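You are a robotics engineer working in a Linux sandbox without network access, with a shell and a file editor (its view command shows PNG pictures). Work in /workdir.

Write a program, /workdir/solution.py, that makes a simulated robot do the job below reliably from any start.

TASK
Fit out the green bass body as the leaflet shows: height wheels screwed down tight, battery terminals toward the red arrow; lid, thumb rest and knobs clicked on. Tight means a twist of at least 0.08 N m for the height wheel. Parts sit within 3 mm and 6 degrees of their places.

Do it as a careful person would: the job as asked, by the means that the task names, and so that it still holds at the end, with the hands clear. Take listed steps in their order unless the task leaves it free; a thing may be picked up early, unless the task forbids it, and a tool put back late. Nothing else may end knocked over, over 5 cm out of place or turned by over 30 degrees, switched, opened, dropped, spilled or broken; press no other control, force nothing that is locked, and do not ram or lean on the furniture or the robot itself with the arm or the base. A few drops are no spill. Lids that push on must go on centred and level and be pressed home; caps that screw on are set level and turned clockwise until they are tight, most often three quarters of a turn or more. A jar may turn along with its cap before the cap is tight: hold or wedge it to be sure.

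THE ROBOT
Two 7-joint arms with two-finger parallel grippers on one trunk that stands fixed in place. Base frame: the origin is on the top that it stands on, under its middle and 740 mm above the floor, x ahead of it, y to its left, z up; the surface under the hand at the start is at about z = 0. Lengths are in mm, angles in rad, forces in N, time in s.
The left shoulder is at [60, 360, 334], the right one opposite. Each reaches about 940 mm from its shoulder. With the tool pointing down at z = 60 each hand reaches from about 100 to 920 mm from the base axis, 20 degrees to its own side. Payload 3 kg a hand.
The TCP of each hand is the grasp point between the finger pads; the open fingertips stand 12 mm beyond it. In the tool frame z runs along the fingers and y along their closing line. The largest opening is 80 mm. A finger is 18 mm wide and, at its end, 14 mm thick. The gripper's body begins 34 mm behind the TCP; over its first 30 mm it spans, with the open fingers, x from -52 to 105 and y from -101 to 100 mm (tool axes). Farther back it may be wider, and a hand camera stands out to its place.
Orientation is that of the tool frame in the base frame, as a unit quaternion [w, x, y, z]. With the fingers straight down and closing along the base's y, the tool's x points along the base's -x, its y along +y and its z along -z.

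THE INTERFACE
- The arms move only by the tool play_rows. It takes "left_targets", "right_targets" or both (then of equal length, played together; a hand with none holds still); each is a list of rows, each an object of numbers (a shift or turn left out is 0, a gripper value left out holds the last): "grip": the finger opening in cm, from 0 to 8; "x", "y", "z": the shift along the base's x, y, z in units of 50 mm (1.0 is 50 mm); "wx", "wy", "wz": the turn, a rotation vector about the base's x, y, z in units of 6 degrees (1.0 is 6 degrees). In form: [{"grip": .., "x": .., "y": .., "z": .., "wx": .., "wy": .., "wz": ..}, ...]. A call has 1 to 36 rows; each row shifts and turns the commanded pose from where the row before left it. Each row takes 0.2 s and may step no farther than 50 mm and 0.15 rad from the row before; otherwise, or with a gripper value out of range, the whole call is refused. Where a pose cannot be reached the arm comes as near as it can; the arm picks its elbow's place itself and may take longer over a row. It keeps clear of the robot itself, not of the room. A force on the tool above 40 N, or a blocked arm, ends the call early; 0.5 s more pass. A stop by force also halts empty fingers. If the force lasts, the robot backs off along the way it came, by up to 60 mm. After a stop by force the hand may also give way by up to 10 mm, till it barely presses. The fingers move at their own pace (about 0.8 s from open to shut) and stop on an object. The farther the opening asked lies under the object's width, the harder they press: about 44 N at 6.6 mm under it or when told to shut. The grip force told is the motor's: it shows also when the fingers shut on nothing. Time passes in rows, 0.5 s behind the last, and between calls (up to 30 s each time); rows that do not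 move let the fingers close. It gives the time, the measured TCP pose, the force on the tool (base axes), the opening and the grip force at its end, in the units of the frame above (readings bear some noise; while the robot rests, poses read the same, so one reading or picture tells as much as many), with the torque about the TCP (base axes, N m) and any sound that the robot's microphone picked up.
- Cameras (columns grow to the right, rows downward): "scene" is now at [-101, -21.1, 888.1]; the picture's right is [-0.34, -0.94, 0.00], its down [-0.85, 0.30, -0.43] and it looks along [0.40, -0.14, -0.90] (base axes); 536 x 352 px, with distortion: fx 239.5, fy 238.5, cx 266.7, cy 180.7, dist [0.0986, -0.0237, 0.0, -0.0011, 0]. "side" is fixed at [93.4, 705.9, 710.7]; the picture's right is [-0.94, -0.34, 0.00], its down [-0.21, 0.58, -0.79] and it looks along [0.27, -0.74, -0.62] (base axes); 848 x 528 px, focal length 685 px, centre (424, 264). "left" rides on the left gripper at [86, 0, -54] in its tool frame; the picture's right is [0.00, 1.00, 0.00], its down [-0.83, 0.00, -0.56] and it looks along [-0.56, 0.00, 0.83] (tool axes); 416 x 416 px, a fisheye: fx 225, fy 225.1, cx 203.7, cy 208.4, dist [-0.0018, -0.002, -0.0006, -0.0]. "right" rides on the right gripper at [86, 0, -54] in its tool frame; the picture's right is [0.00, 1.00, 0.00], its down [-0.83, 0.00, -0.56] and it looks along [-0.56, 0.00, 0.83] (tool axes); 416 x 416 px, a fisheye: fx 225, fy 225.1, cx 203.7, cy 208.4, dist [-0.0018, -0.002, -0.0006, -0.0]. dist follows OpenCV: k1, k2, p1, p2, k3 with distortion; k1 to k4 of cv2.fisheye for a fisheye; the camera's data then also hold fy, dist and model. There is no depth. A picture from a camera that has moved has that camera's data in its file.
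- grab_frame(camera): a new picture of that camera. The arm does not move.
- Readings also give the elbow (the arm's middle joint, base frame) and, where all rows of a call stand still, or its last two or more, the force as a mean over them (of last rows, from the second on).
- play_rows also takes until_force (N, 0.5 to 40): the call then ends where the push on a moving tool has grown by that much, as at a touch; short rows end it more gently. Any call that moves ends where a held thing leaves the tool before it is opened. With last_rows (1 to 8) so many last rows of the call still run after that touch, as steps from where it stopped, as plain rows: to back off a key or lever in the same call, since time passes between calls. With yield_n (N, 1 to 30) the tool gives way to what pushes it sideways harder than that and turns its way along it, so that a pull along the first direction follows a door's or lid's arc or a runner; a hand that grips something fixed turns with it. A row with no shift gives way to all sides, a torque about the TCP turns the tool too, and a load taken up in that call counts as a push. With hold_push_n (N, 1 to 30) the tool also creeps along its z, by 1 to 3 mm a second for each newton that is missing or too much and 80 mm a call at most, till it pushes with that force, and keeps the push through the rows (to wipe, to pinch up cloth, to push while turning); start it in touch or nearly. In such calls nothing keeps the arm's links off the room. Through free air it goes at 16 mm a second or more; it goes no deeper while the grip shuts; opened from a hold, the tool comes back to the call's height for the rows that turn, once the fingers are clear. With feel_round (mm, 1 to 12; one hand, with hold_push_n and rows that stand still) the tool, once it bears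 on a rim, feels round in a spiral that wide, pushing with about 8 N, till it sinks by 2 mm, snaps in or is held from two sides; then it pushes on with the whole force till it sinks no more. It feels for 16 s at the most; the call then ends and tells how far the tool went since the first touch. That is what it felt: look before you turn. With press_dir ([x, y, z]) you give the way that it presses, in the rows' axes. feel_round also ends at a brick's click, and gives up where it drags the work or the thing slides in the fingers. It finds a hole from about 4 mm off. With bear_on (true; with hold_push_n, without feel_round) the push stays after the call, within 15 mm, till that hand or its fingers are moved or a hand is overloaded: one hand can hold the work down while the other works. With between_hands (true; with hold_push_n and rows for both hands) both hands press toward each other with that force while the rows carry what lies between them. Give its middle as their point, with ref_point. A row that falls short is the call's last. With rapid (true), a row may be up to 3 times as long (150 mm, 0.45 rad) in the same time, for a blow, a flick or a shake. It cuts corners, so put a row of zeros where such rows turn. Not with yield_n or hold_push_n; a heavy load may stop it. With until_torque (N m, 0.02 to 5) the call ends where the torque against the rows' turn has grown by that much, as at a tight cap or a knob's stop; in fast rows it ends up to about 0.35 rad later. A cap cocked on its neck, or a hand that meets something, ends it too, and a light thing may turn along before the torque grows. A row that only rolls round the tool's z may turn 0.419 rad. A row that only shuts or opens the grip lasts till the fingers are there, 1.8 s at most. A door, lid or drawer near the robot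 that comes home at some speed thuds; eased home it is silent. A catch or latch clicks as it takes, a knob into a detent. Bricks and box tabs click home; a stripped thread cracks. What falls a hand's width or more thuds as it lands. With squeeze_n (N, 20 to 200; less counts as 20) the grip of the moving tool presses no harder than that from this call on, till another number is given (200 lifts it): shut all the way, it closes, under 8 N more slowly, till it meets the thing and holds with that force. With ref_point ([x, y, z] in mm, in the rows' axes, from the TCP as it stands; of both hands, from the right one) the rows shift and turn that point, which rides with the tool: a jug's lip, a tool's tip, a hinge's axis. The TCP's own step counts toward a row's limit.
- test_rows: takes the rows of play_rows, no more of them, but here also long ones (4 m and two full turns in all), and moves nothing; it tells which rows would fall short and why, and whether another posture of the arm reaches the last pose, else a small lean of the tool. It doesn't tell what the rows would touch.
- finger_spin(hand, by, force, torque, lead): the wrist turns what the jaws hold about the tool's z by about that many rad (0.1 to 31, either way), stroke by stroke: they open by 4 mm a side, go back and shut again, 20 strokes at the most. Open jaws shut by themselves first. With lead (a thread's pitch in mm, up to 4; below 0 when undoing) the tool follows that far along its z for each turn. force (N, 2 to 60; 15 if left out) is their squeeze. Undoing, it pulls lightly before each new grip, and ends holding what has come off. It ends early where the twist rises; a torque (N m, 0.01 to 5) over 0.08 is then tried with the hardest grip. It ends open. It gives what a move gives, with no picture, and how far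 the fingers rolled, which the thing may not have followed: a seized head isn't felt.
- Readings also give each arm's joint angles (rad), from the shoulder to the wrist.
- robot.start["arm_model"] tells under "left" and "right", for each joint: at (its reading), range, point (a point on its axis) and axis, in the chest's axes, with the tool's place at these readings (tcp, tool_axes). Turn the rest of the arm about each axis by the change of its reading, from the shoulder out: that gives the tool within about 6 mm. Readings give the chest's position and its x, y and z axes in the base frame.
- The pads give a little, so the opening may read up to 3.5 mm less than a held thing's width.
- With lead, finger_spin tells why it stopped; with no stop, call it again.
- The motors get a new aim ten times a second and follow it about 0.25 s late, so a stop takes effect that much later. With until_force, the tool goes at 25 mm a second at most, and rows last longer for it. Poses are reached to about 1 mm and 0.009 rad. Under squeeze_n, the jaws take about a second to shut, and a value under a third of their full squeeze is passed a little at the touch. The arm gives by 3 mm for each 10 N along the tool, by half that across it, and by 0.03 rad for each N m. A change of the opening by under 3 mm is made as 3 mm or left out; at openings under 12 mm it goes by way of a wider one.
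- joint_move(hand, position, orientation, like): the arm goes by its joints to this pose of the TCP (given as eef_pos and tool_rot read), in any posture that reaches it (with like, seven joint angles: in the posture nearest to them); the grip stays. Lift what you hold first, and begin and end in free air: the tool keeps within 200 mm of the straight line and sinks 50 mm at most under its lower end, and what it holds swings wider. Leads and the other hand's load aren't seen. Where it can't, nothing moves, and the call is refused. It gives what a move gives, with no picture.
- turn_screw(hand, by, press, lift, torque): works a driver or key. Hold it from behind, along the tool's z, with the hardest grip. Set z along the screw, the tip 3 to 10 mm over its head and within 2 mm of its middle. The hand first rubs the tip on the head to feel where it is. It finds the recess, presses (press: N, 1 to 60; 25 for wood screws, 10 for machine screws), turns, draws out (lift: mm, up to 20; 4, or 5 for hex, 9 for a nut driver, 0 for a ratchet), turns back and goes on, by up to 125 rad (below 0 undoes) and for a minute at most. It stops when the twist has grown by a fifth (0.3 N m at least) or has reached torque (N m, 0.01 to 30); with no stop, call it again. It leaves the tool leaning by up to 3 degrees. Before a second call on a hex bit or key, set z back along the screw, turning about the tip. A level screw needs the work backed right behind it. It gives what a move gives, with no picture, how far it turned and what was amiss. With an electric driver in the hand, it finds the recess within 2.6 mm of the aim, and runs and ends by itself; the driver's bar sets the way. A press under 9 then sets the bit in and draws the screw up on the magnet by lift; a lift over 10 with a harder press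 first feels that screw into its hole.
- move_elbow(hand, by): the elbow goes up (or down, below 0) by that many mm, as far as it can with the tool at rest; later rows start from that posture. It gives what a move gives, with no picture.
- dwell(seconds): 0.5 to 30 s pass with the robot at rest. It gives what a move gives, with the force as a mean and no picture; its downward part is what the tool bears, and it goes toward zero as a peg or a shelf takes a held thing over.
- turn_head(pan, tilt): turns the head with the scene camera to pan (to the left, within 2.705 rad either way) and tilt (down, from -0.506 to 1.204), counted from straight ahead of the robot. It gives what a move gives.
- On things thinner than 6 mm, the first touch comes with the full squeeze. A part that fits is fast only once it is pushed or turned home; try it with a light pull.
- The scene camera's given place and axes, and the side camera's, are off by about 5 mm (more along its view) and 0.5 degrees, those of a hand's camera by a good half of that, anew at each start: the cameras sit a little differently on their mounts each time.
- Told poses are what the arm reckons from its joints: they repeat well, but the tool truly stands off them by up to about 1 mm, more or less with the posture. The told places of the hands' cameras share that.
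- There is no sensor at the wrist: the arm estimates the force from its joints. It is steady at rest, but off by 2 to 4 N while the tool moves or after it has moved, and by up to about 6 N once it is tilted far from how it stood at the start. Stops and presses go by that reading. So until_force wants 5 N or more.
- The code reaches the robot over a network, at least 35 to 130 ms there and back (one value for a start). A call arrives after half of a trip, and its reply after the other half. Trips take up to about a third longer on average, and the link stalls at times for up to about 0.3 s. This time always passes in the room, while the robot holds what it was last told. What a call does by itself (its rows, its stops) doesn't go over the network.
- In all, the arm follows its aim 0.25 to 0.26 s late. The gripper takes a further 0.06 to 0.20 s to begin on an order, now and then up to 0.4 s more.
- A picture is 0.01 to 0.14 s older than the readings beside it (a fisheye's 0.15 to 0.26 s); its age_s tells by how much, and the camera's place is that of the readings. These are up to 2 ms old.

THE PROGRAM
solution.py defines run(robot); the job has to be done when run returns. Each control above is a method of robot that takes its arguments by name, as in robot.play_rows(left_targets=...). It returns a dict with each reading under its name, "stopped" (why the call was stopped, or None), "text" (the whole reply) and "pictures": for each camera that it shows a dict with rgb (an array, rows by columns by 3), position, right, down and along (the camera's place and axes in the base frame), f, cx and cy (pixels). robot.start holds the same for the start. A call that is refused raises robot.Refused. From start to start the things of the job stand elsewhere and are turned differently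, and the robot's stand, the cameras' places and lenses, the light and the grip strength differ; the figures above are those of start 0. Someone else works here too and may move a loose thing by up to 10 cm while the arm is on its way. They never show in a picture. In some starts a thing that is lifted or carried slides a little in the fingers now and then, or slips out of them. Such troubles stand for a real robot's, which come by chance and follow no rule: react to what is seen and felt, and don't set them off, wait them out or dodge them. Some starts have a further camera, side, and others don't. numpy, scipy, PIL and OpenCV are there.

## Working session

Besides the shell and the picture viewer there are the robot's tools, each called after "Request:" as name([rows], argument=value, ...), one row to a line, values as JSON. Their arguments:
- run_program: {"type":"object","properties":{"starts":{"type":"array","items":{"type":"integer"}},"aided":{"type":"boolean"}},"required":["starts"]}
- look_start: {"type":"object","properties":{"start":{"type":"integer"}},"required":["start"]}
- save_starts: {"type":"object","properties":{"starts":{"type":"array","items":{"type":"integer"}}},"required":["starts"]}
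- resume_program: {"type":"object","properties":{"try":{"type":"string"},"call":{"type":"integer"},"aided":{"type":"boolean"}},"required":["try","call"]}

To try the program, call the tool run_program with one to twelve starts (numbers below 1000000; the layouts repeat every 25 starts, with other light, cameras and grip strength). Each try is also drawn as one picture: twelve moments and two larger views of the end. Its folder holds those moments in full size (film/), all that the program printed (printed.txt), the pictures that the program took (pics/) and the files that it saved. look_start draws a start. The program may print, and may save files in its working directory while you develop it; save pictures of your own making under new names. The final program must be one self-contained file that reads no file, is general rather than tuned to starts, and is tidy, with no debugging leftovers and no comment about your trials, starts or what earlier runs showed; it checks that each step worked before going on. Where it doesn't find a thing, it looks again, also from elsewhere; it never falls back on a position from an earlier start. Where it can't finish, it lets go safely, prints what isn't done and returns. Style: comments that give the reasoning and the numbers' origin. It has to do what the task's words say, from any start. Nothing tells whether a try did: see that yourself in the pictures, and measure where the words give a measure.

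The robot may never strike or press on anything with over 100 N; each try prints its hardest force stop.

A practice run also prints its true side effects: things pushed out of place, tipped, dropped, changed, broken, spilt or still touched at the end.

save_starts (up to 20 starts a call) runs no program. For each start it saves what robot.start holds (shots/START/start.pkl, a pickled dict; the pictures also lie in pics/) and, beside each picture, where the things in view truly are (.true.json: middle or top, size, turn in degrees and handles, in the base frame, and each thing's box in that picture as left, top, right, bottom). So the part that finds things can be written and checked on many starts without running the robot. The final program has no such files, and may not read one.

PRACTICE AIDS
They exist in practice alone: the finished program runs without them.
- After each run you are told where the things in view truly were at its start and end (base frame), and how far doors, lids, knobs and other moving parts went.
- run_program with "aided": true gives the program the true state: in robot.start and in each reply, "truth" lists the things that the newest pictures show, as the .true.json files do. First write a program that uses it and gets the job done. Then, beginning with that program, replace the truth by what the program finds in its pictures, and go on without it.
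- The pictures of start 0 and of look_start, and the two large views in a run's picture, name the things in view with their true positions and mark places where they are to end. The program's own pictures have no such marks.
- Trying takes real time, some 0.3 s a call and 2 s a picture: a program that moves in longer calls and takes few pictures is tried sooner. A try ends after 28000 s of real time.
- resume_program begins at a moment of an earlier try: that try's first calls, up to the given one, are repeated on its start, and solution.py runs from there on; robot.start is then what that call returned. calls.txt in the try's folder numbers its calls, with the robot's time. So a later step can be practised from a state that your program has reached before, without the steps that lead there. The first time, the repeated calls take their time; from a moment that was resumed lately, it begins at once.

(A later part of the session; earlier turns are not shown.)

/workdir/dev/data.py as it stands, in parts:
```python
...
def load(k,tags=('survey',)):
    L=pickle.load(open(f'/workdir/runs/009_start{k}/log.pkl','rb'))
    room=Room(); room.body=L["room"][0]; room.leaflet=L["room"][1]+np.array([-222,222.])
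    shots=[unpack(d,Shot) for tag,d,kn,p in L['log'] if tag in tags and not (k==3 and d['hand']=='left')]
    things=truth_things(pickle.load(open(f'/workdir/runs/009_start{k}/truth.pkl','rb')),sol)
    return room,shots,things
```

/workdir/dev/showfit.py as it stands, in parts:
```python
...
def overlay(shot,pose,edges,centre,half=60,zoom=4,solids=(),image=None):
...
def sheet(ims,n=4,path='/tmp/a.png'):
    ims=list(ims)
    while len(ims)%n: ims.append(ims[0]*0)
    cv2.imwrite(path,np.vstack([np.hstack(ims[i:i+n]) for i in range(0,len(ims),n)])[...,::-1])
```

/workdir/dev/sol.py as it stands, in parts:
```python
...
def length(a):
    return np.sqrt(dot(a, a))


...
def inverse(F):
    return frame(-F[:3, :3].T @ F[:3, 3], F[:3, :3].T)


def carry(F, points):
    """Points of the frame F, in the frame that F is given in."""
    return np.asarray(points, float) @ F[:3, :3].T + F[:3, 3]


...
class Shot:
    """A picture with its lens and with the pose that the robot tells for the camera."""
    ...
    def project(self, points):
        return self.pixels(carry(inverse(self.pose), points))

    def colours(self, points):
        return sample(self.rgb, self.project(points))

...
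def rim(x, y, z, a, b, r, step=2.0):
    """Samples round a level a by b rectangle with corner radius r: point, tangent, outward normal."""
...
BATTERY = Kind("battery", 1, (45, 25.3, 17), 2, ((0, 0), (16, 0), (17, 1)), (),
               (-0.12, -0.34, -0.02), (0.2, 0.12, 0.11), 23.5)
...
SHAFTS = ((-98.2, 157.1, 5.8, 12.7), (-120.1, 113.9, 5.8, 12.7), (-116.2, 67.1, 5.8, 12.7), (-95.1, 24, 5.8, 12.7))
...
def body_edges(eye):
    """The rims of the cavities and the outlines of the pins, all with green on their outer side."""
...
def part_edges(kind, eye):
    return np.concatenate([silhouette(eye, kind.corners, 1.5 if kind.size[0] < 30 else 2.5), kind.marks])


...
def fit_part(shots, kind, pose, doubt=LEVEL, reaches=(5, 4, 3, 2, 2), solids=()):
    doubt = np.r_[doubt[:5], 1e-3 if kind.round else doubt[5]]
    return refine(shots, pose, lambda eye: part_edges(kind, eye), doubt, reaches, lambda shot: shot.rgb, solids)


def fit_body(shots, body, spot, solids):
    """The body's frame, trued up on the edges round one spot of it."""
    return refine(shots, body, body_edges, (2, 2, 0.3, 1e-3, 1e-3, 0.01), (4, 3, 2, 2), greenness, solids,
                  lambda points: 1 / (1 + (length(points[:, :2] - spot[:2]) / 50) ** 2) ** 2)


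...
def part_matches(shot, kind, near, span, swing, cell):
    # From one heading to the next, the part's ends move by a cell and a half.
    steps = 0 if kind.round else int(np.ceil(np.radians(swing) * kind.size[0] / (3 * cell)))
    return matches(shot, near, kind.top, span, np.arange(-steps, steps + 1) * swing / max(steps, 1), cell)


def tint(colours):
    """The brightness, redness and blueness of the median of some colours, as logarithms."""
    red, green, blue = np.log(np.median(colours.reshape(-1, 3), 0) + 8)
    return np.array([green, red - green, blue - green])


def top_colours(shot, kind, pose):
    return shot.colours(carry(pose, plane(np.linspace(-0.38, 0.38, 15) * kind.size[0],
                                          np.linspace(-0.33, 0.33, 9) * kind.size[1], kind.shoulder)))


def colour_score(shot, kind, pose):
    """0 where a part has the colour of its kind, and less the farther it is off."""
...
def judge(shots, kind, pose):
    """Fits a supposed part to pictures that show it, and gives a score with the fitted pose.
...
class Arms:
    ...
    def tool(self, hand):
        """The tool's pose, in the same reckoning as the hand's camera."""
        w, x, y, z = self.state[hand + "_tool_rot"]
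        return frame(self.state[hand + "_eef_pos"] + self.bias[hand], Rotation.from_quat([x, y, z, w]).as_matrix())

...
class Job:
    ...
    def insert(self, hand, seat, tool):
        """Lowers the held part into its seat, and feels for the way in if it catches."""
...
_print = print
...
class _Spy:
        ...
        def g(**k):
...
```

```bash
cd /workdir/runs; grep TRUE-IN-HAND 013_*/notes.txt | sed 's/013_start//; s/.notes.txt//' | cut -c1-120
```

```text
25:[588 t=1014 s142] TRUE-IN-HAND nine-volt battery [ 3.26 -0.16 -0.38] tilt 0
25:[593 t=1021 s143] TRUE-IN-HAND nine-volt battery [ 3.21 -0.94  0.39] tilt 0
25:[596 t=1025 s144] TRUE-IN-HAND nine-volt battery [ 2.98 -0.85  0.09] tilt 0
26:[377 t=699 s86] TRUE-IN-HAND saddle [ 1.77 -0.44 -1.44] tilt 0
26:[419 t=751 s93] TRUE-IN-HAND saddle [ 1.9  -0.11 -1.29] tilt 0
26:[490 t=850 s106] TRUE-IN-HAND wooden thumb rest [ 3.12 -0.18 -0.85] tilt 0
26:[495 t=857 s107] TRUE-IN-HAND wooden thumb rest [ 2.33  0.01 -0.74] tilt 0
26:[498 t=861 s108] TRUE-IN-HAND wooden thumb rest [ 2.24 -0.05 -0.32] tilt 0
26:[587 t=984 s120] TRUE-IN-HAND nine-volt battery [-2.21 -0.27 -0.16] tilt 0
26:[595 t=996 s122] TRUE-IN-HAND nine-volt battery [-2.65 -0.81  0.47] tilt 0
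27:[516 t=922 s113] TRUE-IN-HAND wooden thumb rest [ 2.36  0.99 -0.82] tilt 0
27:[603 t=1044 s129] TRUE-IN-HAND nine-volt battery [-2.77 -0.44 -0.55] tilt 0
28:[84 t=149 s26] TRUE-IN-HAND pickup pad [ 0.74 -0.78 -0.64] tilt 2
28:[87 t=152 s27] TRUE-IN-HAND pickup pad [ 1.31 -0.98 -0.76] tilt 2
28:[127 t=211 s35] TRUE-IN-HAND pickup pad [ 2.13 -0.93  0.05] tilt 1
28:[155 t=245 s42] TRUE-IN-HAND soapbar pickup [ 1.92 -1.26  0.22] tilt 0
28:[406 t=805 s92] TRUE-IN-HAND saddle [ 2.64 -1.3  -0.6 ] tilt 0
28:[413 t=814 s94] TRUE-IN-HAND saddle [ 2.75 -1.18 -0.58] tilt 0
28:[433 t=839 s98] TRUE-IN-HAND wooden thumb rest [ 2.1  -0.55 -0.41] tilt 0
28:[438 t=847 s99] TRUE-IN-HAND wooden thumb rest [ 2.49 -0.04 -0.61] tilt 0
28:[531 t=958 s116] TRUE-IN-HAND nine-volt battery [2.42 1.15 0.17] tilt 0
28:[534 t=962 s117] TRUE-IN-HAND nine-volt battery [ 1.94  1.55 -0.31] tilt 0
31:[266 t=308 s45] TRUE-IN-HAND soapbar pickup [2.13 0.44 0.33] tilt 0
31:[269 t=312 s46] TRUE-IN-HAND soapbar pickup [1.33 0.29 4.02] tilt 0
31:[305 t=370 s49] TRUE-IN-HAND soapbar pickup [ 2.14  0.63 -0.09] tilt 0
31:[313 t=380 s51] TRUE-IN-HAND soapbar pickup [ 2.07  0.77 -0.15] tilt 0
31:[336 t=408 s56] TRUE-IN-HAND soapbar pickup [2.54 0.36 3.1 ] tilt 0
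31:[339 t=412 s57] TRUE-IN-HAND soapbar pickup [ 2.41 -0.23  3.37] tilt 0
32:[274 t=525 s64] TRUE-IN-HAND height wheel [ 0.2   1.33 -0.15] tilt 2
32:[277 t=528 s65] TRUE-IN-HAND height wheel [ 0.29  0.97 -0.02] tilt 2
32:[499 t=940 s113] TRUE-IN-HAND nine-volt battery [ 2.6   0.52 -0.72] tilt 0
33:[160 t=234 s42] TRUE-IN-HAND soapbar pickup [ 1.9  -1.16  0.19] tilt 0
33:[186 t=269 s48] TRUE-IN-HAND soapbar pickup [ 2.1  -0.86 -0.96] tilt 0
33:[401 t=737 s97] TRUE-IN-HAND wooden thumb rest [ 2.38 -0.09 -0.19] tilt 0
33:[521 t=900 s120] TRUE-IN-HAND nine-volt battery [3.54 1.43 0.08] tilt 0
33:[524 t=904 s121] TRUE-IN-HAND nine-volt battery [3.26 0.63 0.03] tilt 0
34:[85 t=148 s27] TRUE-IN-HAND pickup pad [ 2.6  -0.21 -0.57] tilt 0
34:[90 t=155 s28] TRUE-IN-HAND pickup pad [ 2.1  -1.5   0.37] tilt 0
34:[93 t=159 s29] TRUE-IN-HAND pickup pad [ 2.49 -1.41  0.16] tilt 0
34:[188 t=254 s40] TRUE-IN-HAND soapbar pickup [ 1.98 -1.19 -0.17] tilt 0
34:[233 t=312 s48] TRUE-IN-HAND soapbar pickup [ 1.98 -1.13  0.05] tilt 0
34:[236 t=316 s49] TRUE-IN-HAND soapbar pickup [ 1.87 -1.43 -0.46] tilt 0
35:[88 t=156 s27] TRUE-IN-HAND pickup pad [ 1.42 -1.42 -1.17] tilt 1
35:[232 t=389 s63] TRUE-IN-HAND pickup pad [ 1.7  -0.48 -7.95] tilt 11
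35:[236 t=395 s64] TRUE-IN-HAND pickup pad [ 1.46 -1.23 -7.48] tilt 11
35:[239 t=399 s65] TRUE-IN-HAND pickup pad [ 0.96 -1.41 -7.31] tilt 10
35:[504 t=932 s119] TRUE-IN-HAND saddle [-1.46  1.64 -0.29] tilt 1
35:[569 t=1014 s131] TRUE-IN-HAND wooden thumb rest [ 3.17 -0.34 -0.57] tilt 1
35:[682 t=1132 s144] TRUE-IN-HAND nine-volt battery [4.12 0.45 0.1 ] tilt 0
35:[687 t=1137 s145] TRUE-IN-HAND nine-volt battery [2.9  0.9  0.56] tilt 0
35:[690 t=1141 s146] TRUE-IN-HAND nine-volt battery [3.65 0.69 0.11] tilt 0
36:[151 t=233 s38] TRUE-IN-HAND soapbar pickup [ 1.87 -1.27  0.08] tilt 0
```

```bash
cd /workdir/dev; cat src/35_find.py; cat showfit.py data.py
```

```text
# ---------------------------------------------------------------- finding things

def find_body(shot):
    """The body's frame to some 5 mm, from its three copper-coloured cavities in the green."""
    cell = 2.0
    xs, ys = np.arange(60, 640, cell), np.arange(-520, 520, cell)
    top = shot.colours(plane(xs, ys, BODY_TOP)) + 5
    redness = np.clip((top[..., 0] - top[..., 1]) / (top[..., 0] + top[..., 1]), -0.15, 0.25)
    patch = plane(np.arange(-90, 91) * cell, np.arange(-90, 91) * cell, 0)
    best = (-1.0, None)
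    for yaw in range(-30, 31, 2):
        p = patch @ turn("z", yaw)
        inside = np.minimum.reduce([box_gap(p, (x - a / 2, y - b / 2, -99), (x + a / 2, y + b / 2, 99))
                                    for x, y, a, b in CAVITIES])
        near = (inside < 24).astype(np.float32)
        pattern = (inside < 0) - np.float32((inside < 0).sum() / near.sum()) * near
        match = cv2.matchTemplate(redness, pattern / np.float32((inside < 0).sum()), cv2.TM_CCORR)
        _, score, _, (j, i) = cv2.minMaxLoc(match)
        if score > best[0]:
            best = (score, lying(xs[i + 90], ys[j + 90], 0, yaw))
    return best


def find_leaflet(shot, body):
    """How far the leaflet stands off the body's middle, from the steps at its two white sides."""
    ys = np.arange(-420.0, 420)
    up = np.linspace(0.05, 0.95, 40)[:, None, None]
    points = LEAFLET_FOOT + up * (LEAFLET_TOP - LEAFLET_FOOT) + ys[:, None] * np.array([0, 1, 0])
    white = np.log(shot.colours(carry(body, points))[..., 2] + 5)
    step = np.median(white[:, 10:] - white[:, :-10], 0)
    width = int(2 * LEAFLET_HALF)
    both = np.minimum(step[:-width], -step[width:]) + 0.3 * (step[:-width] - step[width:])
    return both.max(), ys[both.argmax() + 5] + LEAFLET_HALF


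def fit_leaflet(shots, body, middle):
    """Trues that up with the hands' pictures, on the sides of its face and of the sheet that it stands on."""
    edges = np.array([(LEAFLET_FOOT + part * span + (0, side * LEAFLET_HALF, 1), unit(span), (0, side, 0))
                      for span in (0.4 * (LEAFLET_TOP - LEAFLET_FOOT), np.array([150.0, 0, 0]))
                      for part in np.linspace(0.03, 1, 36) for side in (1, -1)])
    fits = [refine(shots, body @ lying(0, middle + by, 0), lambda eye: edges, (3, 6, 0.1, 1e-4, 1e-4, 1e-4),
                   (4, 3, 2), lambda shot: shot.rgb) for by in range(-16, 17, 4)]
    pose, share = max(fits, key=lambda fit: fit[1])
    return share, (inverse(body) @ pose)[1, 3]


def matches(shot, near, edges, span, yaws, cell):
    """Yields the fits of level edges within `span` of the frame `near`: score and pose, the best first.

    The picture is drawn flat onto the edges' plane, and each edge in it becomes a complex number
    of twice its direction, so that dark on light counts the same as light on dark."""
    points, normals = edges[:, 0] @ [1, 1j, 0], edges[:, 2] @ [1, 1j, 0]
    size = cv2.getOptimalDFTSize(int(2 * (span + np.abs(points).max()) / cell) + 6)
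    at = (np.arange(size) - size // 2) * cell
    uv = shot.project(carry(near, plane(at, at, edges[0, 0, 2])))
    flat = sample(shot.smooth, uv)
    lines = (((cv2.Sobel(flat, -1, 0, 1) + 1j * cv2.Sobel(flat, -1, 1, 0)) / 8) ** 2).mean(-1)
    # Wood grain changes the brightness by some 2 % a millimetre, the edge of a part by 6 % or more.
    lines *= sample(shot.clear, uv, cv2.INTER_NEAREST) / (np.abs(lines) + (0.03 * cell) ** 2)
    spectrum = fft.fft2(lines.astype(np.complex64))
    best, best_yaw = np.full((size, size), -1, np.float32), np.zeros((size, size))
    for yaw in yaws:
        swing = np.exp(1j * np.radians(yaw))
        pattern, p = np.zeros((size, size), np.complex64), points * swing / cell
        np.add.at(pattern, (np.round(p.real).astype(int), np.round(p.imag).astype(int)), (normals * swing) ** 2)
        score = fft.ifft2(spectrum * fft.fft2(pattern).conj()).real / len(points)
        best_yaw[score > best] = yaw
        best = np.maximum(best, score)
    best[np.hypot(*np.meshgrid(at, at)) > span] = -1
    while True:
        _, score, _, (j, i) = cv2.minMaxLoc(best)
        yield score, near @ lying(at[i], at[j], 0, best_yaw[i, j])
        cv2.circle(best, (j, i), int((0.3 * np.abs(points).max() + 4) / cell), -1, -1)


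def part_matches(shot, kind, near, span, swing, cell):
    # From one heading to the next, the part's ends move by a cell and a half.
    steps = 0 if kind.round else int(np.ceil(np.radians(swing) * kind.size[0] / (3 * cell)))
    return matches(shot, near, kind.top, span, np.arange(-steps, steps + 1) * swing / max(steps, 1), cell)


def tint(colours):
    """The brightness, redness and blueness of the median of some colours, as logarithms."""
    red, green, blue = np.log(np.median(colours.reshape(-1, 3), 0) + 8)
    return np.array([green, red - green, blue - green])


def top_colours(shot, kind, pose):
    return shot.colours(carry(pose, plane(np.linspace(-0.38, 0.38, 15) * kind.size[0],
                                          np.linspace(-0.33, 0.33, 9) * kind.size[1], kind.shoulder)))


def colour_score(shot, kind, pose):
    """0 where a part has the colour of its kind, and less the farther it is off."""
    wood = shot.colours(carry(pose, rim(0, 0, 0, kind.size[0] + 24, kind.size[1] + 24, 12)[:, 0]))
    top = top_colours(shot, kind, pose)
    off = length((tint(top) - tint(wood) - kind.colour) / kind.spread)
    score = -0.04 * max(off ** 2 - 3, 0)
    if kind is CHROME_KNOB:
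        # Chrome mirrors the wood, so its outline is faint; but its dome always shows a lamp's glint.
        score += 0.45 * np.clip((np.log(top[..., 2].max() + 8) - np.log(np.median(top[..., 2]) + 8)) / 0.5 - 0.4, -0.4, 1)
    return score


def red_end_ahead(shots, pose):
    """The battery's pose, turned so that its x points to the red band by the terminals."""
    tops = [top_colours(shot, BATTERY, pose) for shot in shots]
    return pose if sum(tint(top[-3:])[1] - tint(top[:3])[1] for top in tops) > 0 else pose @ lying(0, 0, 0, 180)


def shows(shot, room, kind, pose):
    """Whether a picture shows nearly all of a part's top, and from near enough."""
    points = carry(pose, kind.top[::3, 0])
    clear = (sample(shot.clear, shot.project(points), cv2.INTER_NEAREST) > 0) & room.sight(shot.eye, points, shot.links)
    return clear.mean() > 0.8 and length(shot.eye - pose[:3, 3]) < 370


SURE, DOUBTFUL = 0.95, 0.6  # parts score 1.0 to 1.8; shadows, knots and corners stay under 0.8


def judge(shots, kind, pose):
    """Fits a supposed part to pictures that show it, and gives a score with the fitted pose.

    The score adds up the share of the edges that lie where they should, how well those of the top
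    run along the model's, and the colour. It is a little lower the fewer the pictures are."""
    pose, _ = fit_part(shots, kind, pose, reaches=(4, 3, 2, 2))
    scores = []
    for shot in shots:
        own, share = fit_part([shot], kind, pose, (0.7, 0.7, 0.3, 1e-3, 1e-3, 0.02), (2, 2))
        scores.append(share + next(part_matches(shot, kind, own, 1.5, 0, 1.0))[0] + colour_score(shot, kind, own))
    return np.mean(scores) - 0.15 / len(shots), red_end_ahead(shots, pose) if kind is BATTERY else pose


def sightings(shots, room, kind):
    """What may be parts of one kind on the free table: score and thing, the best first."""
    guesses = []
    for shot in shots:
        near = lying(*(shot.eye + shot.aim)[:2] / 2, 0, yaw_of(room.body))
        for score, pose in islice(part_matches(shot, kind, near, 1.1 * shot.eye[2], 90, 1.5), 60):
            if score < 0.25:
                break
            if (room.open_table(pose[:3, 3]) and colour_score(shot, kind, pose) > -0.8
                    and room.things_gap(pose[:3, 3] + UP) > 4):
                guesses.append((score, pose))
    found, tried = [], []
    for _, pose in sorted(guesses, key=lambda guess: -guess[0]):
        if len(tried) < 30 and all(length((pose - other)[:3, 3]) > 3 for other in tried):
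            tried.append(pose)
            showing = [shot for shot in shots if shows(shot, room, kind, pose)]
            if showing:
                score, pose = judge(showing, kind, pose)
                found.append((score, Thing(kind, pose)))
    return sorted(found, key=lambda sighting: -sighting[0])
import sys,pickle; sys.path.insert(0,'/workdir/dev')
import sol
from sol import *
from harness import *
KIND={k.name:k for k in sol.__dict__.values() if isinstance(k,Kind)}
def overlay(shot,pose,edges,centre,half=60,zoom=4,solids=(),image=None):
    uv,across,_=in_picture(shot,pose,edges); c=shot.project(np.array([centre]))[0]
    M=np.array([[-zoom,0,zoom*(half+c[0])],[0,-zoom,zoom*(half+c[1])]])
    im=cv2.warpAffine(shot.rgb,M,(2*half*zoom,2*half*zoom),flags=cv2.INTER_CUBIC)
    im=np.clip(255*(np.maximum(im,0)/np.percentile(im,99.5))**.8,0,255).astype(np.uint8)
    clear=clear_pixels(shot,solids); ok=sample(clear,uv,cv2.INTER_NEAREST)>0
    off,st=find_edges(shot.rgb if image is None else image,uv,across,2)
    for u,o,f,t in zip(uv,ok,off,st):
        if o:
            p=M@np.r_[u,1]; cv2.circle(im,(int(p[0]*8),int(p[1]*8)),10,(0,255,0) if abs(f)<.5 and t>4 else (255,0,255),-1,cv2.LINE_AA,shift=3)
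    return im
def sheet(ims,n=4,path='/tmp/a.png'):
    ims=list(ims)
    while len(ims)%n: ims.append(ims[0]*0)
    cv2.imwrite(path,np.vstack([np.hstack(ims[i:i+n]) for i in range(0,len(ims),n)])[...,::-1])
import sys,pickle; sys.path.insert(0,'/workdir/dev')
from showfit import *
RUNS=(0,26,2,3,4,5,6,7,8,9,10,11)
def load(k,tags=('survey',)):
    L=pickle.load(open(f'/workdir/runs/009_start{k}/log.pkl','rb'))
    room=Room(); room.body=L["room"][0]; room.leaflet=L["room"][1]+np.array([-222,222.])
    shots=[unpack(d,Shot) for tag,d,kn,p in L['log'] if tag in tags and not (k==3 and d['hand']=='left')]
    things=truth_things(pickle.load(open(f'/workdir/runs/009_start{k}/truth.pkl','rb')),sol)
    return room,shots,things
```

```bash
cd /workdir/dev; cat src/30_fit.py
```

```text
# ---------------------------------------------------------------- fitting models to edges

def contour(eye, corners):
    """The corners of a convex solid that make up its outline from the eye, in their order."""
    rays = corners - eye
    ahead = unit(rays.mean(0))
    across = unit(np.cross(ahead, (0.31, 0.95, 0.02)))
    flat = rays @ np.array([across, np.cross(ahead, across)]).T / np.maximum(rays @ ahead, 1)[:, None]
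    return corners[cv2.convexHull((1000 * flat).astype(np.float32), returnPoints=False)[:, 0]]


def silhouette(eye, corners, step=2.0):
    """Samples along that outline: point, tangent, outward normal."""
    chain = contour(eye, corners)
    links = np.roll(chain, -1, 0) - chain
    # Links are counted by the length that they show, so those that point at the eye get no samples.
    ends = np.cumsum(length(np.cross(links, unit(chain - eye))))
    at = np.arange(step / 2, ends[-1], step)
    k = np.searchsorted(ends, at)
    points = chain[k] + links[k] * (1 - (ends[k] - at) / np.diff(ends, prepend=0)[k])[:, None]
    normals = unit(np.cross(links[k], points - eye))
    normals *= np.sign(dot(normals, points - corners.mean(0)))[:, None]
    return np.stack([points, unit(links[k]), normals], 1)


def fingers(shot):
    """Both fingers as convex solids: the pad's end, and the carrier that flares out above it."""
    half = shot.opening / 2
    sections = (((0, 13.5, 12), (0, 15, -8)), ((9, 15, -5), (14, 26, -22), (12, 26, -40)))
    return [carry(shot.tool, [(x, side * (half + y), z) for *ys, z in section for y in ys for x in (-9.5, 9.5)])
            for section in sections for side in (1, -1)]


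def clear_pixels(shot, solids=(), margin=2):
    """Where a hand camera's picture shows the room: inside the lens, and off the hand and the solids."""
    rows, columns = np.indices(shot.rgb.shape[:2])
    a, b = (columns - shot.centre[0]) / shot.focal[0], (rows - shot.centre[1]) / shot.focal[1]
    # The lens ends 1.05 rad off its axis. The gripper's body hides what lies below an arc that is
    # 0.74 rad from the axis in the middle; the mount's play moves that by up to 0.04 rad.
    clear = ((np.hypot(a, b) < 1.03) & (b < 0.69 - 0.26 * a * a)).astype(np.uint8)
    for corners in fingers(shot) + shot.screens + list(solids):
        outline = shot.project(silhouette(shot.eye, corners, 3)[:, 0])
        cv2.fillPoly(clear, [np.round(outline * 8).astype(np.int32)], 0, shift=3)
    return cv2.erode(clear, np.ones((2 * margin + 1,) * 2, np.uint8), borderValue=0)


def in_picture(shot, pose, edges):
    """Pixels of edge samples, the edges' normals there, and how a step of the pose moves them."""
    view = inverse(shot.pose) @ pose
    points, tangents, normals = np.moveaxis(edges, 1, 0)
    uv = shot.pixels(carry(view, points))
    rate = np.stack([shot.pixels(carry(view, points + 0.01 * axis)) - uv for axis in np.eye(3)], 1) / 0.01
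    along = unit(np.einsum("ni,nij->nj", tangents, rate))
    across = along[:, ::-1] * [1, -1]
    slope = np.einsum("nij,nj->ni", rate, across)
    sign = np.where(dot(slope, normals) < 0, -1, 1)[:, None]
    return uv, across * sign, np.c_[slope, np.cross(points, slope)] * sign


def find_edges(image, uv, across, reach):
    """The offset and strength of the best edge near each pixel. In a one-channel image only steps
    upward count, in a coloured one all."""
    at = np.arange(-reach - 1.5, reach + 1.51, 0.5)
    line = uv[:, None] + at[:, None] * across[:, None]
    aside = across[:, None, ::-1] * [0.8, -0.8]
    profile = sum(sample(image, line + k * aside, cv2.INTER_CUBIC) for k in (-1, 0, 1)) / 3
    step = (profile[:, 3:] + profile[:, 2:-1] - profile[:, 1:-2] - profile[:, :-3]) / 2
    step, at = (length(step) if step.ndim == 3 else step), (at[3:] + at[:-3]) / 2
    peaks = step[:, 1:-1] * ((step[:, 1:-1] >= step[:, 2:]) & (step[:, 1:-1] > step[:, :-2]))
    k, i = (peaks * np.exp(-(at[1:-1] / reach) ** 2)).argmax(1) + 1, np.arange(len(uv))
    before, top, after = step[i, k - 1], step[i, k], step[i, k + 1]
    offset = at[k] + np.clip(0.25 * (before - after) / np.minimum(before - 2 * top + after, -1e-6), -0.5, 0.5)
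    return offset, np.maximum(peaks[i, k - 1], 0)


def measure(shot, image, clear, pose, edges, reach):
    """For the edge samples that show: their points, Jacobian, offsets (px) and trust (0 to 1)."""
    uv, across, jacobian = in_picture(shot, pose, edges)
    shown = sample(clear, uv, cv2.INTER_NEAREST) > 0
    if not shown.any():
        return np.zeros((0, 3)), np.zeros((0, 6)), np.zeros(0), np.zeros(0)
    offset, strength = find_edges(image, uv[shown], across[shown], reach)
    # The pictures' grain makes steps of 2 to 3 grey levels.
    full = 5 if image.ndim == 2 else 12
    trust = np.minimum(strength / full, 1) ** 2 * np.maximum(1 - (offset / max(0.8 * reach, 1.3)) ** 2, 0) ** 2
    return edges[shown, 0], jacobian[shown], offset, trust


EDGE_NOISE = 0.35  # px, the scatter of the edges round a fitted model


def body_edges(eye):
    """The rims of the cavities and the outlines of the pins, all with green on their outer side."""
    edges = [BODY_RIMS]
    for corners in BODY_PINS:
        outline = silhouette(eye, corners, 1.5)
        # The shafts stand on nuts, so only the upper part of any pin is used.
        edges.append(outline[outline[:, 0, 2] > BODY_TOP + 4])
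    return np.concatenate(edges)


BODY_RIMS = np.concatenate([rim(x, y, BODY_TOP, a, b, 4, 2.5) for x, y, a, b in CAVITIES + (NECK_POCKET,)])
BODY_RIMS = BODY_RIMS[BODY_RIMS[:, 0, 1] > -160]
BODY_PINS = [solid(d, d, d / 2, ((BODY_TOP, 0), (BODY_TOP + h, 0)), x, y) for x, y, d, h in PINS]


def greenness(shot):
    return shot.rgb[..., 1] - shot.rgb[..., 0]


def calibrate(shots, body):
    """Finds the body, and how the camera really sits on its hand, from views of it from all sides."""
    mount, drift = MOUNT, np.zeros(12)
    # What is known beforehand: the body lies level and 45 mm high, the mount is right to 3 mm and 0.4 degrees.
    doubt = np.array([20, 20, 0.3, 1e-3, 1e-3, 0.05, 4, 4, 4, 0.01, 0.01, 0.01])
    masks = [clear_pixels(shot, margin=8) for shot in shots]
    for reach in (14, 12, 8, 6, 4, 3, 2, 2):
        normal, pull, trusts = np.diag(doubt ** -2.0), -drift / doubt ** 2, []
        for shot, clear in zip(shots, masks):
            shot.pose = shot.tool @ mount
            camera = inverse(body) @ shot.pose
            _, jacobian, offset, trust = measure(shot, greenness(shot), clear, body, body_edges(camera[:3, 3]), reach)
            axes, shift, twist = camera[:3, :3], jacobian[:, :3], jacobian[:, 3:]
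            jacobian = np.c_[jacobian, -shift @ axes, (np.cross(camera[:3, 3], shift) - twist) @ axes]
            # The edges of one view share the arm's error, so ten of them count as one.
            weighted = jacobian.T * trust / (10 * EDGE_NOISE ** 2)
            normal, pull = normal + weighted @ jacobian, pull + weighted @ offset
            trusts.append(trust)
        step = np.linalg.solve(normal, pull)
        body, mount, drift = nudged(body, step[:6]), nudged(mount, step[6:]), drift + step
    return body, mount, min(trust.mean() for trust in trusts)


def refine(shots, pose, edges_of, doubt, reaches, image_of, solids=(), weight_of=None):
    """Fits a pose to the edges in some pictures. Gives it with the share of the edges that was found."""
    doubt, drift = np.array(doubt, float), np.zeros(6)
    views = [(shot, image_of(shot), clear_pixels(shot, solids) if len(solids) else shot.clear) for shot in shots]
    for reach in reaches:
        normal, pull, found, count = np.diag(doubt ** -2.0), -drift / doubt ** 2, 0.0, 8.0
        for shot, image, clear in views:
            points, jacobian, offset, trust = measure(shot, image, clear, pose,
                                                      edges_of(carry(inverse(pose), shot.eye)), reach)
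            weight = np.ones(len(points)) if weight_of is None else weight_of(points)
            weighted = jacobian.T * trust * weight / (3 * EDGE_NOISE ** 2)
            normal, pull = normal + weighted @ jacobian, pull + weighted @ offset
            found, count = found + trust @ weight, count + weight.sum()
        step = np.linalg.solve(normal, pull)
        pose, drift = nudged(pose, step), drift + step
    return pose, found / count


def part_edges(kind, eye):
    return np.concatenate([silhouette(eye, kind.corners, 1.5 if kind.size[0] < 30 else 2.5), kind.marks])


LEVEL = (3, 3, 1e-3, 1e-3, 1e-3, 0.15)  # a part that rests on a known surface can only shift and turn


def fit_part(shots, kind, pose, doubt=LEVEL, reaches=(5, 4, 3, 2, 2), solids=()):
    doubt = np.r_[doubt[:5], 1e-3 if kind.round else doubt[5]]
    return refine(shots, pose, lambda eye: part_edges(kind, eye), doubt, reaches, lambda shot: shot.rgb, solids)


def fit_body(shots, body, spot, solids):
    """The body's frame, trued up on the edges round one spot of it."""
    return refine(shots, body, body_edges, (2, 2, 0.3, 1e-3, 1e-3, 0.01), (4, 3, 2, 2), greenness, solids,
                  lambda points: 1 / (1 + (length(points[:, :2] - spot[:2]) / 50) ** 2) ** 2)
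```

```bash
cd /workdir/dev; cat > rs.py <<'E'
"""load shots saved by devtail"""
import sys,pickle,glob,re; sys.path.insert(0,'/workdir/dev')
from showfit import *
def rshot(run,k,n):
    D=pickle.load(open(f'/workdir/runs/{run:03d}_start{k}/shots/{n}.pkl','rb'))
    s=Shot.__new__(Shot); s.__dict__.update({a:b for a,b in D['shot'].items() if a not in('clear','smooth')}); s.rgb=s.rgb.astype(np.float32)
    return s,D
def notes(run,k): return open(f'/workdir/runs/{run:03d}_start{k}/notes.txt').read().split('\n')
def crop(shot,centre,half=50,zoom=4):
    c=shot.project(np.array([centre]))[0]
    M=np.array([[-zoom,0,zoom*(half+c[0])],[0,-zoom,zoom*(half+c[1])]])
    im=cv2.warpAffine(shot.rgb,M,(2*half*zoom,2*half*zoom),flags=cv2.INTER_CUBIC)
    return np.clip(255*(np.maximum(im,0)/np.percentile(im,99.5))**.8,0,255).astype(np.uint8)
E
cat > /tmp/b1.py <<'E'
import sys; sys.path.insert(0,'/workdir/dev')
from rs import *
ims=[]
for k,n in ((25,107),(34,110),(31,165),(33,111),(31,149),(25,140)):
    s,D=rshot(13,k,n); P=[p for nm,p,st in D['things'] if nm=='battery'][0]
    sc,pose=judge([s],BATTERY,P)
    own,share=fit_part([s],BATTERY,pose,(0.7,0.7,0.3,1e-3,1e-3,0.02),(2,2))
    wood=s.colours(carry(own, rim(0,0,0,45+24,25+24,12)[:,0])); top=top_colours(s,BATTERY,own)
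    sol._print(k,n,round(sc,2),'share',round(share,2),'match',round(next(part_matches(s,BATTERY,own,1.5,0,1.0))[0],2),'col',round(colour_score(s,BATTERY,own),2),tint(top)-tint(wood))
    ims.append(overlay(s,pose,part_edges(BATTERY,carry(inverse(pose),s.eye)),pose[:3,3]+[0,0,10],half=55,zoom=3))
sheet(ims,3)
E
python3 /tmp/b1.py
```

```text
25 107 0.95 share 0.62 match 0.9 col -0.41 [-0.14 -0.78 -0.04]
34 110 0.61 share 0.47 match 0.84 col -0.54 [-0.25 -0.82 -0.12]
31 165 0.31 share 0.57 match 0.91 col -1.02 [-0.36 -0.96 -0.09]
33 111 0.59 share 0.55 match 0.9 col -0.71 [-0.22 -0.88 -0.07]
31 149 1.2 share 0.64 match 0.9 col -0.2 [-0.21 -0.67 -0.05]
25 140 0.71 share 0.62 match 0.93 col -0.68 [-0.27 -0.86 -0.09]
```

View /tmp/a.png

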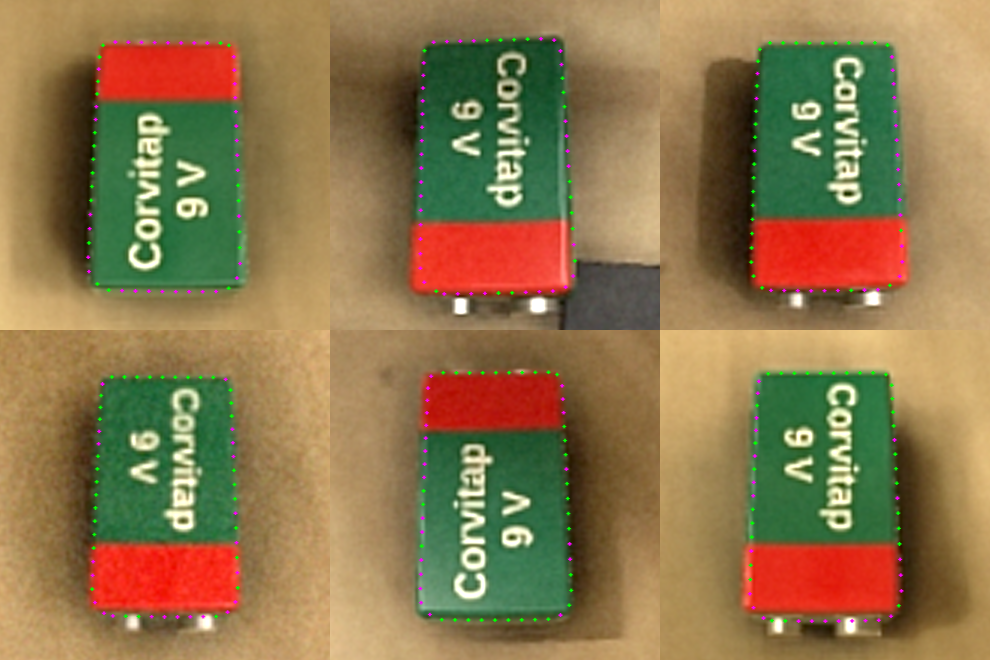

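```bash
cd /workdir/dev; cat > /tmp/c1.py <<'E'
import sys; sys.path.insert(0,'/workdir/dev')
from rs import *
from collections import defaultdict
R=defaultdict(list)
for k in range(25,37):
    for l in notes(13,k):
        m=re.match(r'\[\d+ t=\d+ s(\d+)\] find_again ([a-z ]+) (-?[\d.]+)',l)
        if not m: continue
        n,name,sc=int(m[1]),m[2],float(m[3]); s,D=rshot(13,k,n); kind=KIND[name]
        P=min([p for nm,p,st in D['things'] if nm==name and st is None],key=lambda p:length(p[:3,3]-s.aim))
        own,share=fit_part([s],kind,P)
        mt=next(part_matches(s,kind,own,1.5,0,1.0))[0]
        wood=s.colours(carry(own, rim(0,0,0,kind.size[0]+24,kind.size[1]+24,12)[:,0])); top=top_colours(s,kind,own)
        R[name].append((k,n,sc,share,mt,colour_score(s,kind,own),*(tint(top)-tint(wood)),s.tool[2,3]))
pickle.dump(dict(R),open('/tmp/R.pkl','wb'))
for name,r in R.items():
    r=np.array(r); g=r[r[:,3]+r[:,4]>0.75]; kind=KIND[name]
    sol._print(name,len(r),len(g),'score',np.percentile(g[:,2],[0,10,50]),'share',np.percentile(g[:,3],[5,50]),'match',np.percentile(g[:,4],[5,50]),'col',np.percentile(g[:,5],[0,10]),'\n    ',g[:,6:9].mean(0),g[:,6:9].std(0),'model',kind.colour,kind.spread, 'low',[(int(a),int(b),c) for a,b,c in r[r[:,2]<0.8][:4,:3].tolist()] if name!='battery' else '')
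E
python3 /tmp/c1.py
```

```text
pad 79 77 score [0.72 1.29 1.63] share [0.54 0.79] match [0.75 0.95] col [-0.56 -0.23] 
     [ 0.42 -0.11  0.01] [0.12 0.02 0.04] model [ 0.45 -0.11  0.  ] [0.1  0.03 0.05] low [(26, 26, -0.73), (28, 30, 0.17), (35, 32, 0.72)]
pickup 107 106 score [1.39 1.42 1.6 ] share [0.72 0.8 ] match [0.87 0.91] col [-0.12 -0.09] 
     [-0.89 -0.11  0.26] [0.52 0.03 0.04] model [-0.95 -0.11  0.24] [0.45 0.05 0.09] low [(32, 41, 0.48)]
height wheel 46 46 score [0.75 1.35 1.47] share [0.5  0.64] match [0.81 0.95] col [-0.34 -0.08] 
     [ 0.26 -0.11  0.21] [0.25 0.03 0.05] model [ 0.38 -0.13  0.23] [0.28 0.04 0.07] low [(32, 60, 0.75)]
bridge 19 19 score [1.25 1.37 1.52] share [0.74 0.83] match [0.8  0.85] col [-0.28 -0.03] 
     [-0.09 -0.09  0.18] [0.25 0.02 0.06] model [ 0.22 -0.11  0.2 ] [0.3  0.05 0.08] low []
saddle 89 89 score [0.85 1.   1.24] share [0.37 0.59] match [0.64 0.77] col [-0.39 -0.14] 
     [ 0.02  0.07 -0.47] [0.29 0.04 0.1 ] model [ 0.2   0.   -0.27] [0.32 0.09 0.17] low []
thumb rest 51 51 score [0.76 0.95 1.15] share [0.32 0.46] match [0.58 0.71] col [-0.53 -0.04] 
     [-0.97  0.31  0.07] [0.17 0.08 0.1 ] model [-0.83  0.26  0.07] [0.27 0.11 0.09] low [(27, 110, 0.76), (33, 96, 0.78)]
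tailpiece 20 20 score [1.16 1.39 1.52] share [0.52 0.7 ] match [0.84 0.91] col [-0.21 -0.03] 
     [ 0.08  0.1  -0.51] [0.29 0.03 0.11] model [ 0.2   0.04 -0.42] [0.32 0.08 0.17] low []
battery 82 82 score [0.09 0.22 0.53] share [0.51 0.6 ] match [0.8  0.88] col [-1.28 -1.09] 
     [-0.25 -0.8  -0.05] [0.14 0.24 0.06] model [-0.12 -0.34 -0.02] [0.2  0.12 0.11] low 
lid 17 17 score [1.39 1.47 1.69] share [0.77 0.85] match [0.69 0.98] col [-0.16 -0.02] 
     [-1.41 -0.15  0.3 ] [0.2  0.03 0.04] model [-1.25 -0.13  0.3 ] [0.35 0.04 0.07] low []
black knob 37 37 score [0.88 1.24 1.44] share [0.54 0.68] match [0.66 0.91] col [-0.35 -0.14] 
     [-1.74 -0.14  0.32] [0.27 0.03 0.06] model [-1.6  -0.06  0.21] [0.33 0.06 0.1 ] low []
chrome knob 34 34 score [1.28 1.34 1.51] share [0.29 0.47] match [0.46 0.66] col [0.19 0.45] 
     [ 0.19 -0.08  0.12] [0.15 0.02 0.03] model [ 0.2  -0.07  0.1 ] [0.17 0.04 0.05] low []
```

```bash
cd /workdir/runs; for k in 25 26 32; do echo "#### $k"; awk '/== 15/{f=1} f' 013_start$k/notes.txt | grep -E "==|down|body|press|SEATED|in at|STOP" | sed -E 's/^\[[0-9]+ t=[0-9]+ /[/; s/STOP.*first touch:/FEEL/; s/\| stop.*//' | cut -c1-170 | head -42; done
```

```text
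#### 25
[s152] == 15 black knob things 19
[s153] !! black knob: the left arm can't get down to the black knob that way
[s154] !! black knob: the left arm can't get down to the black knob that way
[s155] !! black knob: the left arm can't get down to the black knob that way
[s156] !! black knob: the left arm can't get down to the black knob that way
[s160] body [-0.28 -0.03  0.01] 0.22
[s161] down 9.62 [0.11 0.01] [-0.1  0.9 -0.1] True
[s161] FEEL [-0.8, 0.1, -0.1] 
[s161] down 0.12 [ 0.81 -0.18] [ 0.5  0.7 -0.5] True
[s161] in at [ 0.81 -0.18] yaw -0.00
[s161] press [(1.1, 0), (0.9, 4), (0.9, 6), (0.8, 13), (0.6, 15), (-0.5, 16)] ['heard: snap']
[s162] SEATED black knob [ 0.24 -1.29  0.16] -0.00 0.80
[s162] == 16 black knob things 19
[s167] body [ 0.21 -0.36 -0.03] 0.12
[s168] down 8.23 [ 0.05 -0.25] [-0.2 -0.7 -2.7] True
[s168] FEEL [-0.5, 0.2, -8.2] 
[s168] down -0.47 [-0.59 -0.74] [-1.1 -0.8  0.9] False
[s168] in at [-0.59 -0.74] yaw -135.00
[s168] press [(0.5, 1), (0.5, 4), (0.4, 9), (0.3, 12), (0.3, 15), (-0.7, 15)] ['heard: snap']
[s169] SEATED black knob [-0.92 -0.37  0.12] 0.00 0.81
[s169] == 17 chrome knob things 19
[s173] body [ 1.04 -0.13 -0.04] 0.26
[s174] down 9.67 [ 0.58 -1.29] [-1.3  0.7  0. ] True
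[s174] FEEL [-2.9, -1.8, -13.7] | heard: snap 
[s174] down -4.83 [1.29 2.8 ] [-0.3  0.5  0.9] True
[s174] in at [1.29 2.8 ] yaw 90.00
[s174] press [(-3.8, 1), (-3.8, 19), (-3.8, 23), (-5.1, 20), (-6.0, 35), (-6.1, -1), (-6.1, 15), (-6.1, 26), (-6.1, -1), (-6.1, 9), (-6.1, 23), (-6.1, -3)] []
[s175] SEATED chrome knob [ 0.9   0.75 -0.05] 0.00 0.28
[s175] == 18 chrome knob things 19
[s179] body [-1.01 -1.38 -0.  ] 0.30
[s180] down 8.70 [ 0.29 -0.4 ] [-0.7  0.3 -0.5] True
[s180] FEEL [0.4, -0.2, 0.0] 
[s180] down -0.30 [ 0.99 -1.38] [-2.2 -0.3  3.9] False
[s180] in at [ 0.99 -1.38] yaw 45.00
[s180] press [(0.7, 4), (0.4, 13), (-0.5, 12)] ['heard: snap']
[s181] SEATED chrome knob [-0.78 -1.66  0.05] -0.00 0.57
#### 26
[s129] == 15 black knob things 19
[s133] body [-1.25 -0.33 -0.04] 0.17
[s134] down 7.67 [ 0.66 -0.09] [0.6 0.5 1.5] True
[s134] FEEL [0.2, 0.5, 0.0] 
[s134] down 0.17 [ 1.17 -0.15] [0.3 0.8 5.6] True
[s134] in at [ 1.17 -0.15] yaw -150.00
[s134] press [(1.2, 6), (1.3, 4), (1.1, 13), (1.1, 14), (1.0, 17), (-0.1, 17)] ['heard: snap']
[s135] SEATED black knob [-0.2   1.42 -0.16] 0.00 0.56
[s135] == 16 black knob things 19
[s139] body [ 0.36 -0.09 -0.03] 0.29
[s140] down 9.27 [-0.48  0.13] [-0.2  0.2  0.6] True
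[s140] FEEL [-0.8, 1.0, -8.8] 
[s140] down -0.03 [ 0.71 -0.48] [-1.9 -0.5  2.7] True
[s140] in at [ 0.71 -0.48] yaw -75.00
[s140] press [(1.0, 3), (0.9, 4), (0.8, 7), (0.6, 13), (0.5, 16), (-0.4, 17)] ['heard: snap']
[s141] SEATED black knob [-1.09 -0.63 -0.17] -0.00 0.76
[s141] == 17 chrome knob things 19
[s145] body [-0.65  0.34  0.  ] 0.15
[s146] down 0.16 [-0.24 -0.22] [ 0.2  0.5 -0.7] True
[s146] in at [-0.24 -0.22] yaw 120.00
[s146] press [(1.2, -1), (1.0, 5), (1.0, 8), (0.8, 16), (-0.1, 17)] ['heard: snap']
[s147] SEATED chrome knob [-0.2  -0.06 -0.16] -0.00 0.58
[s147] == 18 chrome knob things 19
[s151] body [0.8  0.43 0.01] 0.23
[s152] down 8.18 [-0.92  0.07] [-0.6  1.1 -0.9] True
[s152] FEEL [-0.1, -0.4, 0.0] 
[s152] down -0.12 [-0.12  0.74] [-1.3  0.7  2.2] False
[s152] in at [-0.12  0.74] yaw 90.00
[s152] press [(0.9, 2), (0.7, 10), (-0.3, 11)] ['heard: snap']
[s153] SEATED chrome knob [-1.12  0.52 -0.19] 0.00 0.60
#### 32
[s122] == 15 black knob things 19
[s126] body [1.12 0.32 0.04] 0.29
[s127] down 9.90 [ 0.01 -0.17] [-0.4  0.4 -0.6] True
[s127] FEEL [-1.5, 0.6, -7.6] 
[s127] down 2.00 [1.51 0.53] [-2.   1.7 -0.1] True
[s127] down 7.40 [0.61 0.43] [-2.4  1.5  0.4] True
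[s127] down 3.20 [1.41 0.13] [-1.4 -0.2 -1.4] True
[s127] down 8.80 [-1.09 -0.06] [-0.5  1.   0. ] True
[s127] down 7.10 [0.41 0.53] [ 0.8  0.5 -1. ] True
[s127] down 8.40 [ 0.41 -0.77] [-0.2  1.2 -1.9] True
[s127] down 2.80 [1.41 0.53] [-1.3  1.1  0.2] True
[s127] down 8.80 [-1.49 -0.06] [-0.5  2.   1.4] True
[s131] body [-1.25 -0.18 -0.03] 0.29
[s132] down 4.07 [0.62 1.29] [-0.3  2.  -0.5] True
[s132] FEEL [0.6, 0.6, -0.4] 
[s132] down -0.03 [1.41 1.9 ] [-0.8  2.8  2.1] False
[s132] in at [1.41 1.9 ] yaw -90.00
[s132] press [(1.0, 2), (0.9, 8), (0.8, 11), (0.7, 14), (0.5, 16), (-0.2, 17)] ['heard: snap']
[s133] SEATED black knob [ 0.59  1.18 -0.11] -0.00 0.83
[s133] == 16 black knob things 19
[s137] body [-0.33 -0.25 -0.04] 0.20
[s138] down 6.75 [-0.02 -0.48] [-1.   0.1 -3.1] True
[s138] FEEL [-0.4, 0.2, -0.1] 
[s138] down -0.95 [-0.31 -0.76] [-0.1  1.4  1.7] False
[s138] in at [-0.31 -0.76] yaw -150.00
[s138] press [(0.1, 2), (-0.0, 5), (-0.0, 8), (-0.1, 10), (-0.2, 16), (-1.4, 17)] ['heard: snap']
[s139] SEATED black knob [-0.67 -1.32 -0.08] 0.00 0.79
[s139] == 17 chrome knob things 19
[s143] body [ 0.44  0.08 -0.01] 0.21
[s144] down 8.82 [0.73 0.24] [ 0.2 -0.2  0.8] True
[s144] FEEL [-1.6, -2.1, -14.1] | heard: snap 
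[s144] down -6.78 [1.49 2.81] [ 0.1  2.7 -2.9] True
[s144] in at [1.49 2.81] yaw 105.00
[s144] press [(-5.8, -3), (-5.8, 18), (-5.8, 30), (-5.8, 4), (-5.8, 14), (-5.8, 26), (-5.8, 6), (-5.8, 11), (-5.8, 26), (-5.8, 8), (-5.8, 14), (-5.8, 24)] []
[s144] STOP play_rows right joints allow a turn about the tool's z of: [3.84, -3.316] 
[s145] SEATED chrome knob [-0.02 -0.67 -0.04] -0.00 0.35
[s145] == 18 chrome knob things 19
[s150] body [ 0.03 -0.9  -0.01] 0.26
[s151] down 10.26 [-0.39 -0.22] [-2.  -2.   1.9] True
[s151] FEEL [-0.7, -0.2, -5.4] 
[s151] down 4.86 [-0.34 -0.13] [-0.2  0.6  2.2] True
[s151] down 4.86 [-0.39 -0.21] [0.4 0.  1.9] True
```

```bash
cd /workdir/runs; grep -hE "^(76[4-9]|77[0-3]) " 013_start25/spy.txt | cut -c1-700; echo; grep -h "feel_round" 013_start*/spy.txt | sed -E 's/.*first touch: //' | cut -c1-330 | sed -E 's/\[[-0-9., ]*\] \| //; s/[0-9.]+/N/g' | sort | uniq -c | sort -rn | head
```

```text
764 t=1244.1 grab_frame {'camera': 'right'} ->  
765 t=1246.6 play_rows {'right_targets': '8 rows {"x": 0.004, "y": -0.24, "wz": -0.005}'} -> pos [209.4, -106.6, 78.5] F [-1.3, 1.3, -1.3] w 19.4 g 31.2 right joints allow a turn about the tool's z of: [2.443, -3.491] | stops so far: 1, the hardest at 40 N
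766 t=1247.8 dwell {'seconds': 0.6} -> pos [209.4, -106.6, 77.7] F [-0.1, 1.2, -1.0] w 19.4 g 31.0 stops so far: 1, the hardest at 40 N
767 t=1247.8 grab_frame {'camera': 'right'} ->  
768 t=1249.7 play_rows {'right_targets': '13 rows {"z": -0.024}', 'until_force': 7} -> pos [210.8, -106.9, 74.1] F [-1.3, 0.7, 0.0] w 19.4 g 31.0 right joints allow a turn about the tool's z of: [2.443, -3.491] | stops so far: 1, the hardest at 40 N | stopped in row 5 (right hand): the force on the tool changed by as much as was asked; the commanded pose now lies on the row's line, as far along as the tool got
769 t=1253.6 play_rows {'right_targets': '1 rows {}', 'hold_push_n': 8, 'feel_round': 3} -> pos [206.7, -107.5, 59.6] F [-0.2, 2.0, -2.4] w 19.2 g 30.7 right joints allow a turn about the tool's z of: [3.491, -3.491] | the right tool went since the first touch: [-2.9, -1.8, -13.7] | heard: snap | stops so far: 2, the hardest at 40 N | stopped in row 1 (right hand): the force on the tool passed its limit at 40 N (the readings are from after the stop); the commanded pose is now the measured one
770 t=1254.4 play_rows {'right_targets': '3 rows {"z": 0.022}', 'until_force': 7} -> pos [206.7, -107.6, 59.6] F [-0.3, 0.5, 0.9] w 19.2 g 31.1 right joints allow a turn about the tool's z of: [3.491, -3.316] | stops so far: 2, the hardest at 40 N | stopped in row 1 (right hand): the force on the tool changed by as much as was asked; the commanded pose now lies on the row's line, as far along as the tool got
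771 t=1255.2 play_rows {'right_targets': '1 rows {"z": -0.026}', 'until_force': 40} -> pos [206.7, -107.5, 59.6] F [-2.4, -3.5, 19.0] w 19.2 g 31.9 right joints allow a turn about the tool's z of: [3.491, -3.491] | stops so far: 2, the hardest at 40 N
772 t=1256.1 play_rows {'right_targets': '1 rows {"z": -0.026}', 'until_force': 40} -> pos [206.7, -107.5, 59.6] F [-1.5, -2.4, 23.2] w 19.2 g 30.7 right joints allow a turn about the tool's z of: [3.491, -3.491] | stops so far: 2, the hardest at 40 N
773 t=1256.9 play_rows {'right_targets': '1 rows {"z": -0.026}', 'until_force': 40} -> pos [206.7, -107.4, 58.3] F [-1.5, -1.3, 19.6] w 19.8 g 30.8 right joints allow a turn about the tool's z of: [3.491, -3.491] | stops so far: 2, the hardest at 40 N

     12 stopped in row N (left hand): it sank and bears again, or is held from two sides; the commanded pose is now the measured one
      8 stops so far: N, the hardest at N N | stopped in row N (right hand): it sank and bears again, or is held from two sides; the commanded pose is now the measured one
      8 stops so far: N, the hardest at N N | stopped in row N (left hand): it sank and bears again, or is held from two sides; the commanded pose is now the measured one
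      7 stopped in row N (right hand): it sank and bears again, or is held from two sides; the commanded pose is now the measured one
      3 heard: snap | stops so far: N, the hardest at N N | stopped in row N (right hand): the force on the tool passed its limit at N N (the readings are from after the stop); the commanded pose is now the measured one
      1 stops so far: N, the hardest at N N | stopped in row N (right hand): the force on the tool passed its limit at N N (the readings are from after the stop); the commanded pose is now the measured one
      1 stops so far: N, the hardest at N N
      1 heard: snap | stops so far: N, the hardest at N N | stopped in row N (left hand): it sank and bears again, or is held from two sides; the commanded pose is now the measured one
      1 [-N, -N, -N]
```

```bash
cd /workdir/dev; cat > /tmp/b2.py <<'E'
import sys; sys.path.insert(0,'/workdir/dev')
from rs import *
ims=[]
for k,n,i in ((25,160,0),(25,167,1),(25,173,2),(26,151,3),(32,126,0),(26,133,0)):
    s,D=rshot(13,k,n); B=D['body']
    f,sh=fit_body([s],B,np.r_[SHAFTS[i][:2],45],[])
    ims.append(overlay(s,f,body_edges(carry(inverse(f),s.eye)),carry(f,np.r_[SHAFTS[i][:2],50]),half=28,zoom=6))
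sheet(ims,3)
E
python3 /tmp/b2.py
```

```text
(no output)
```

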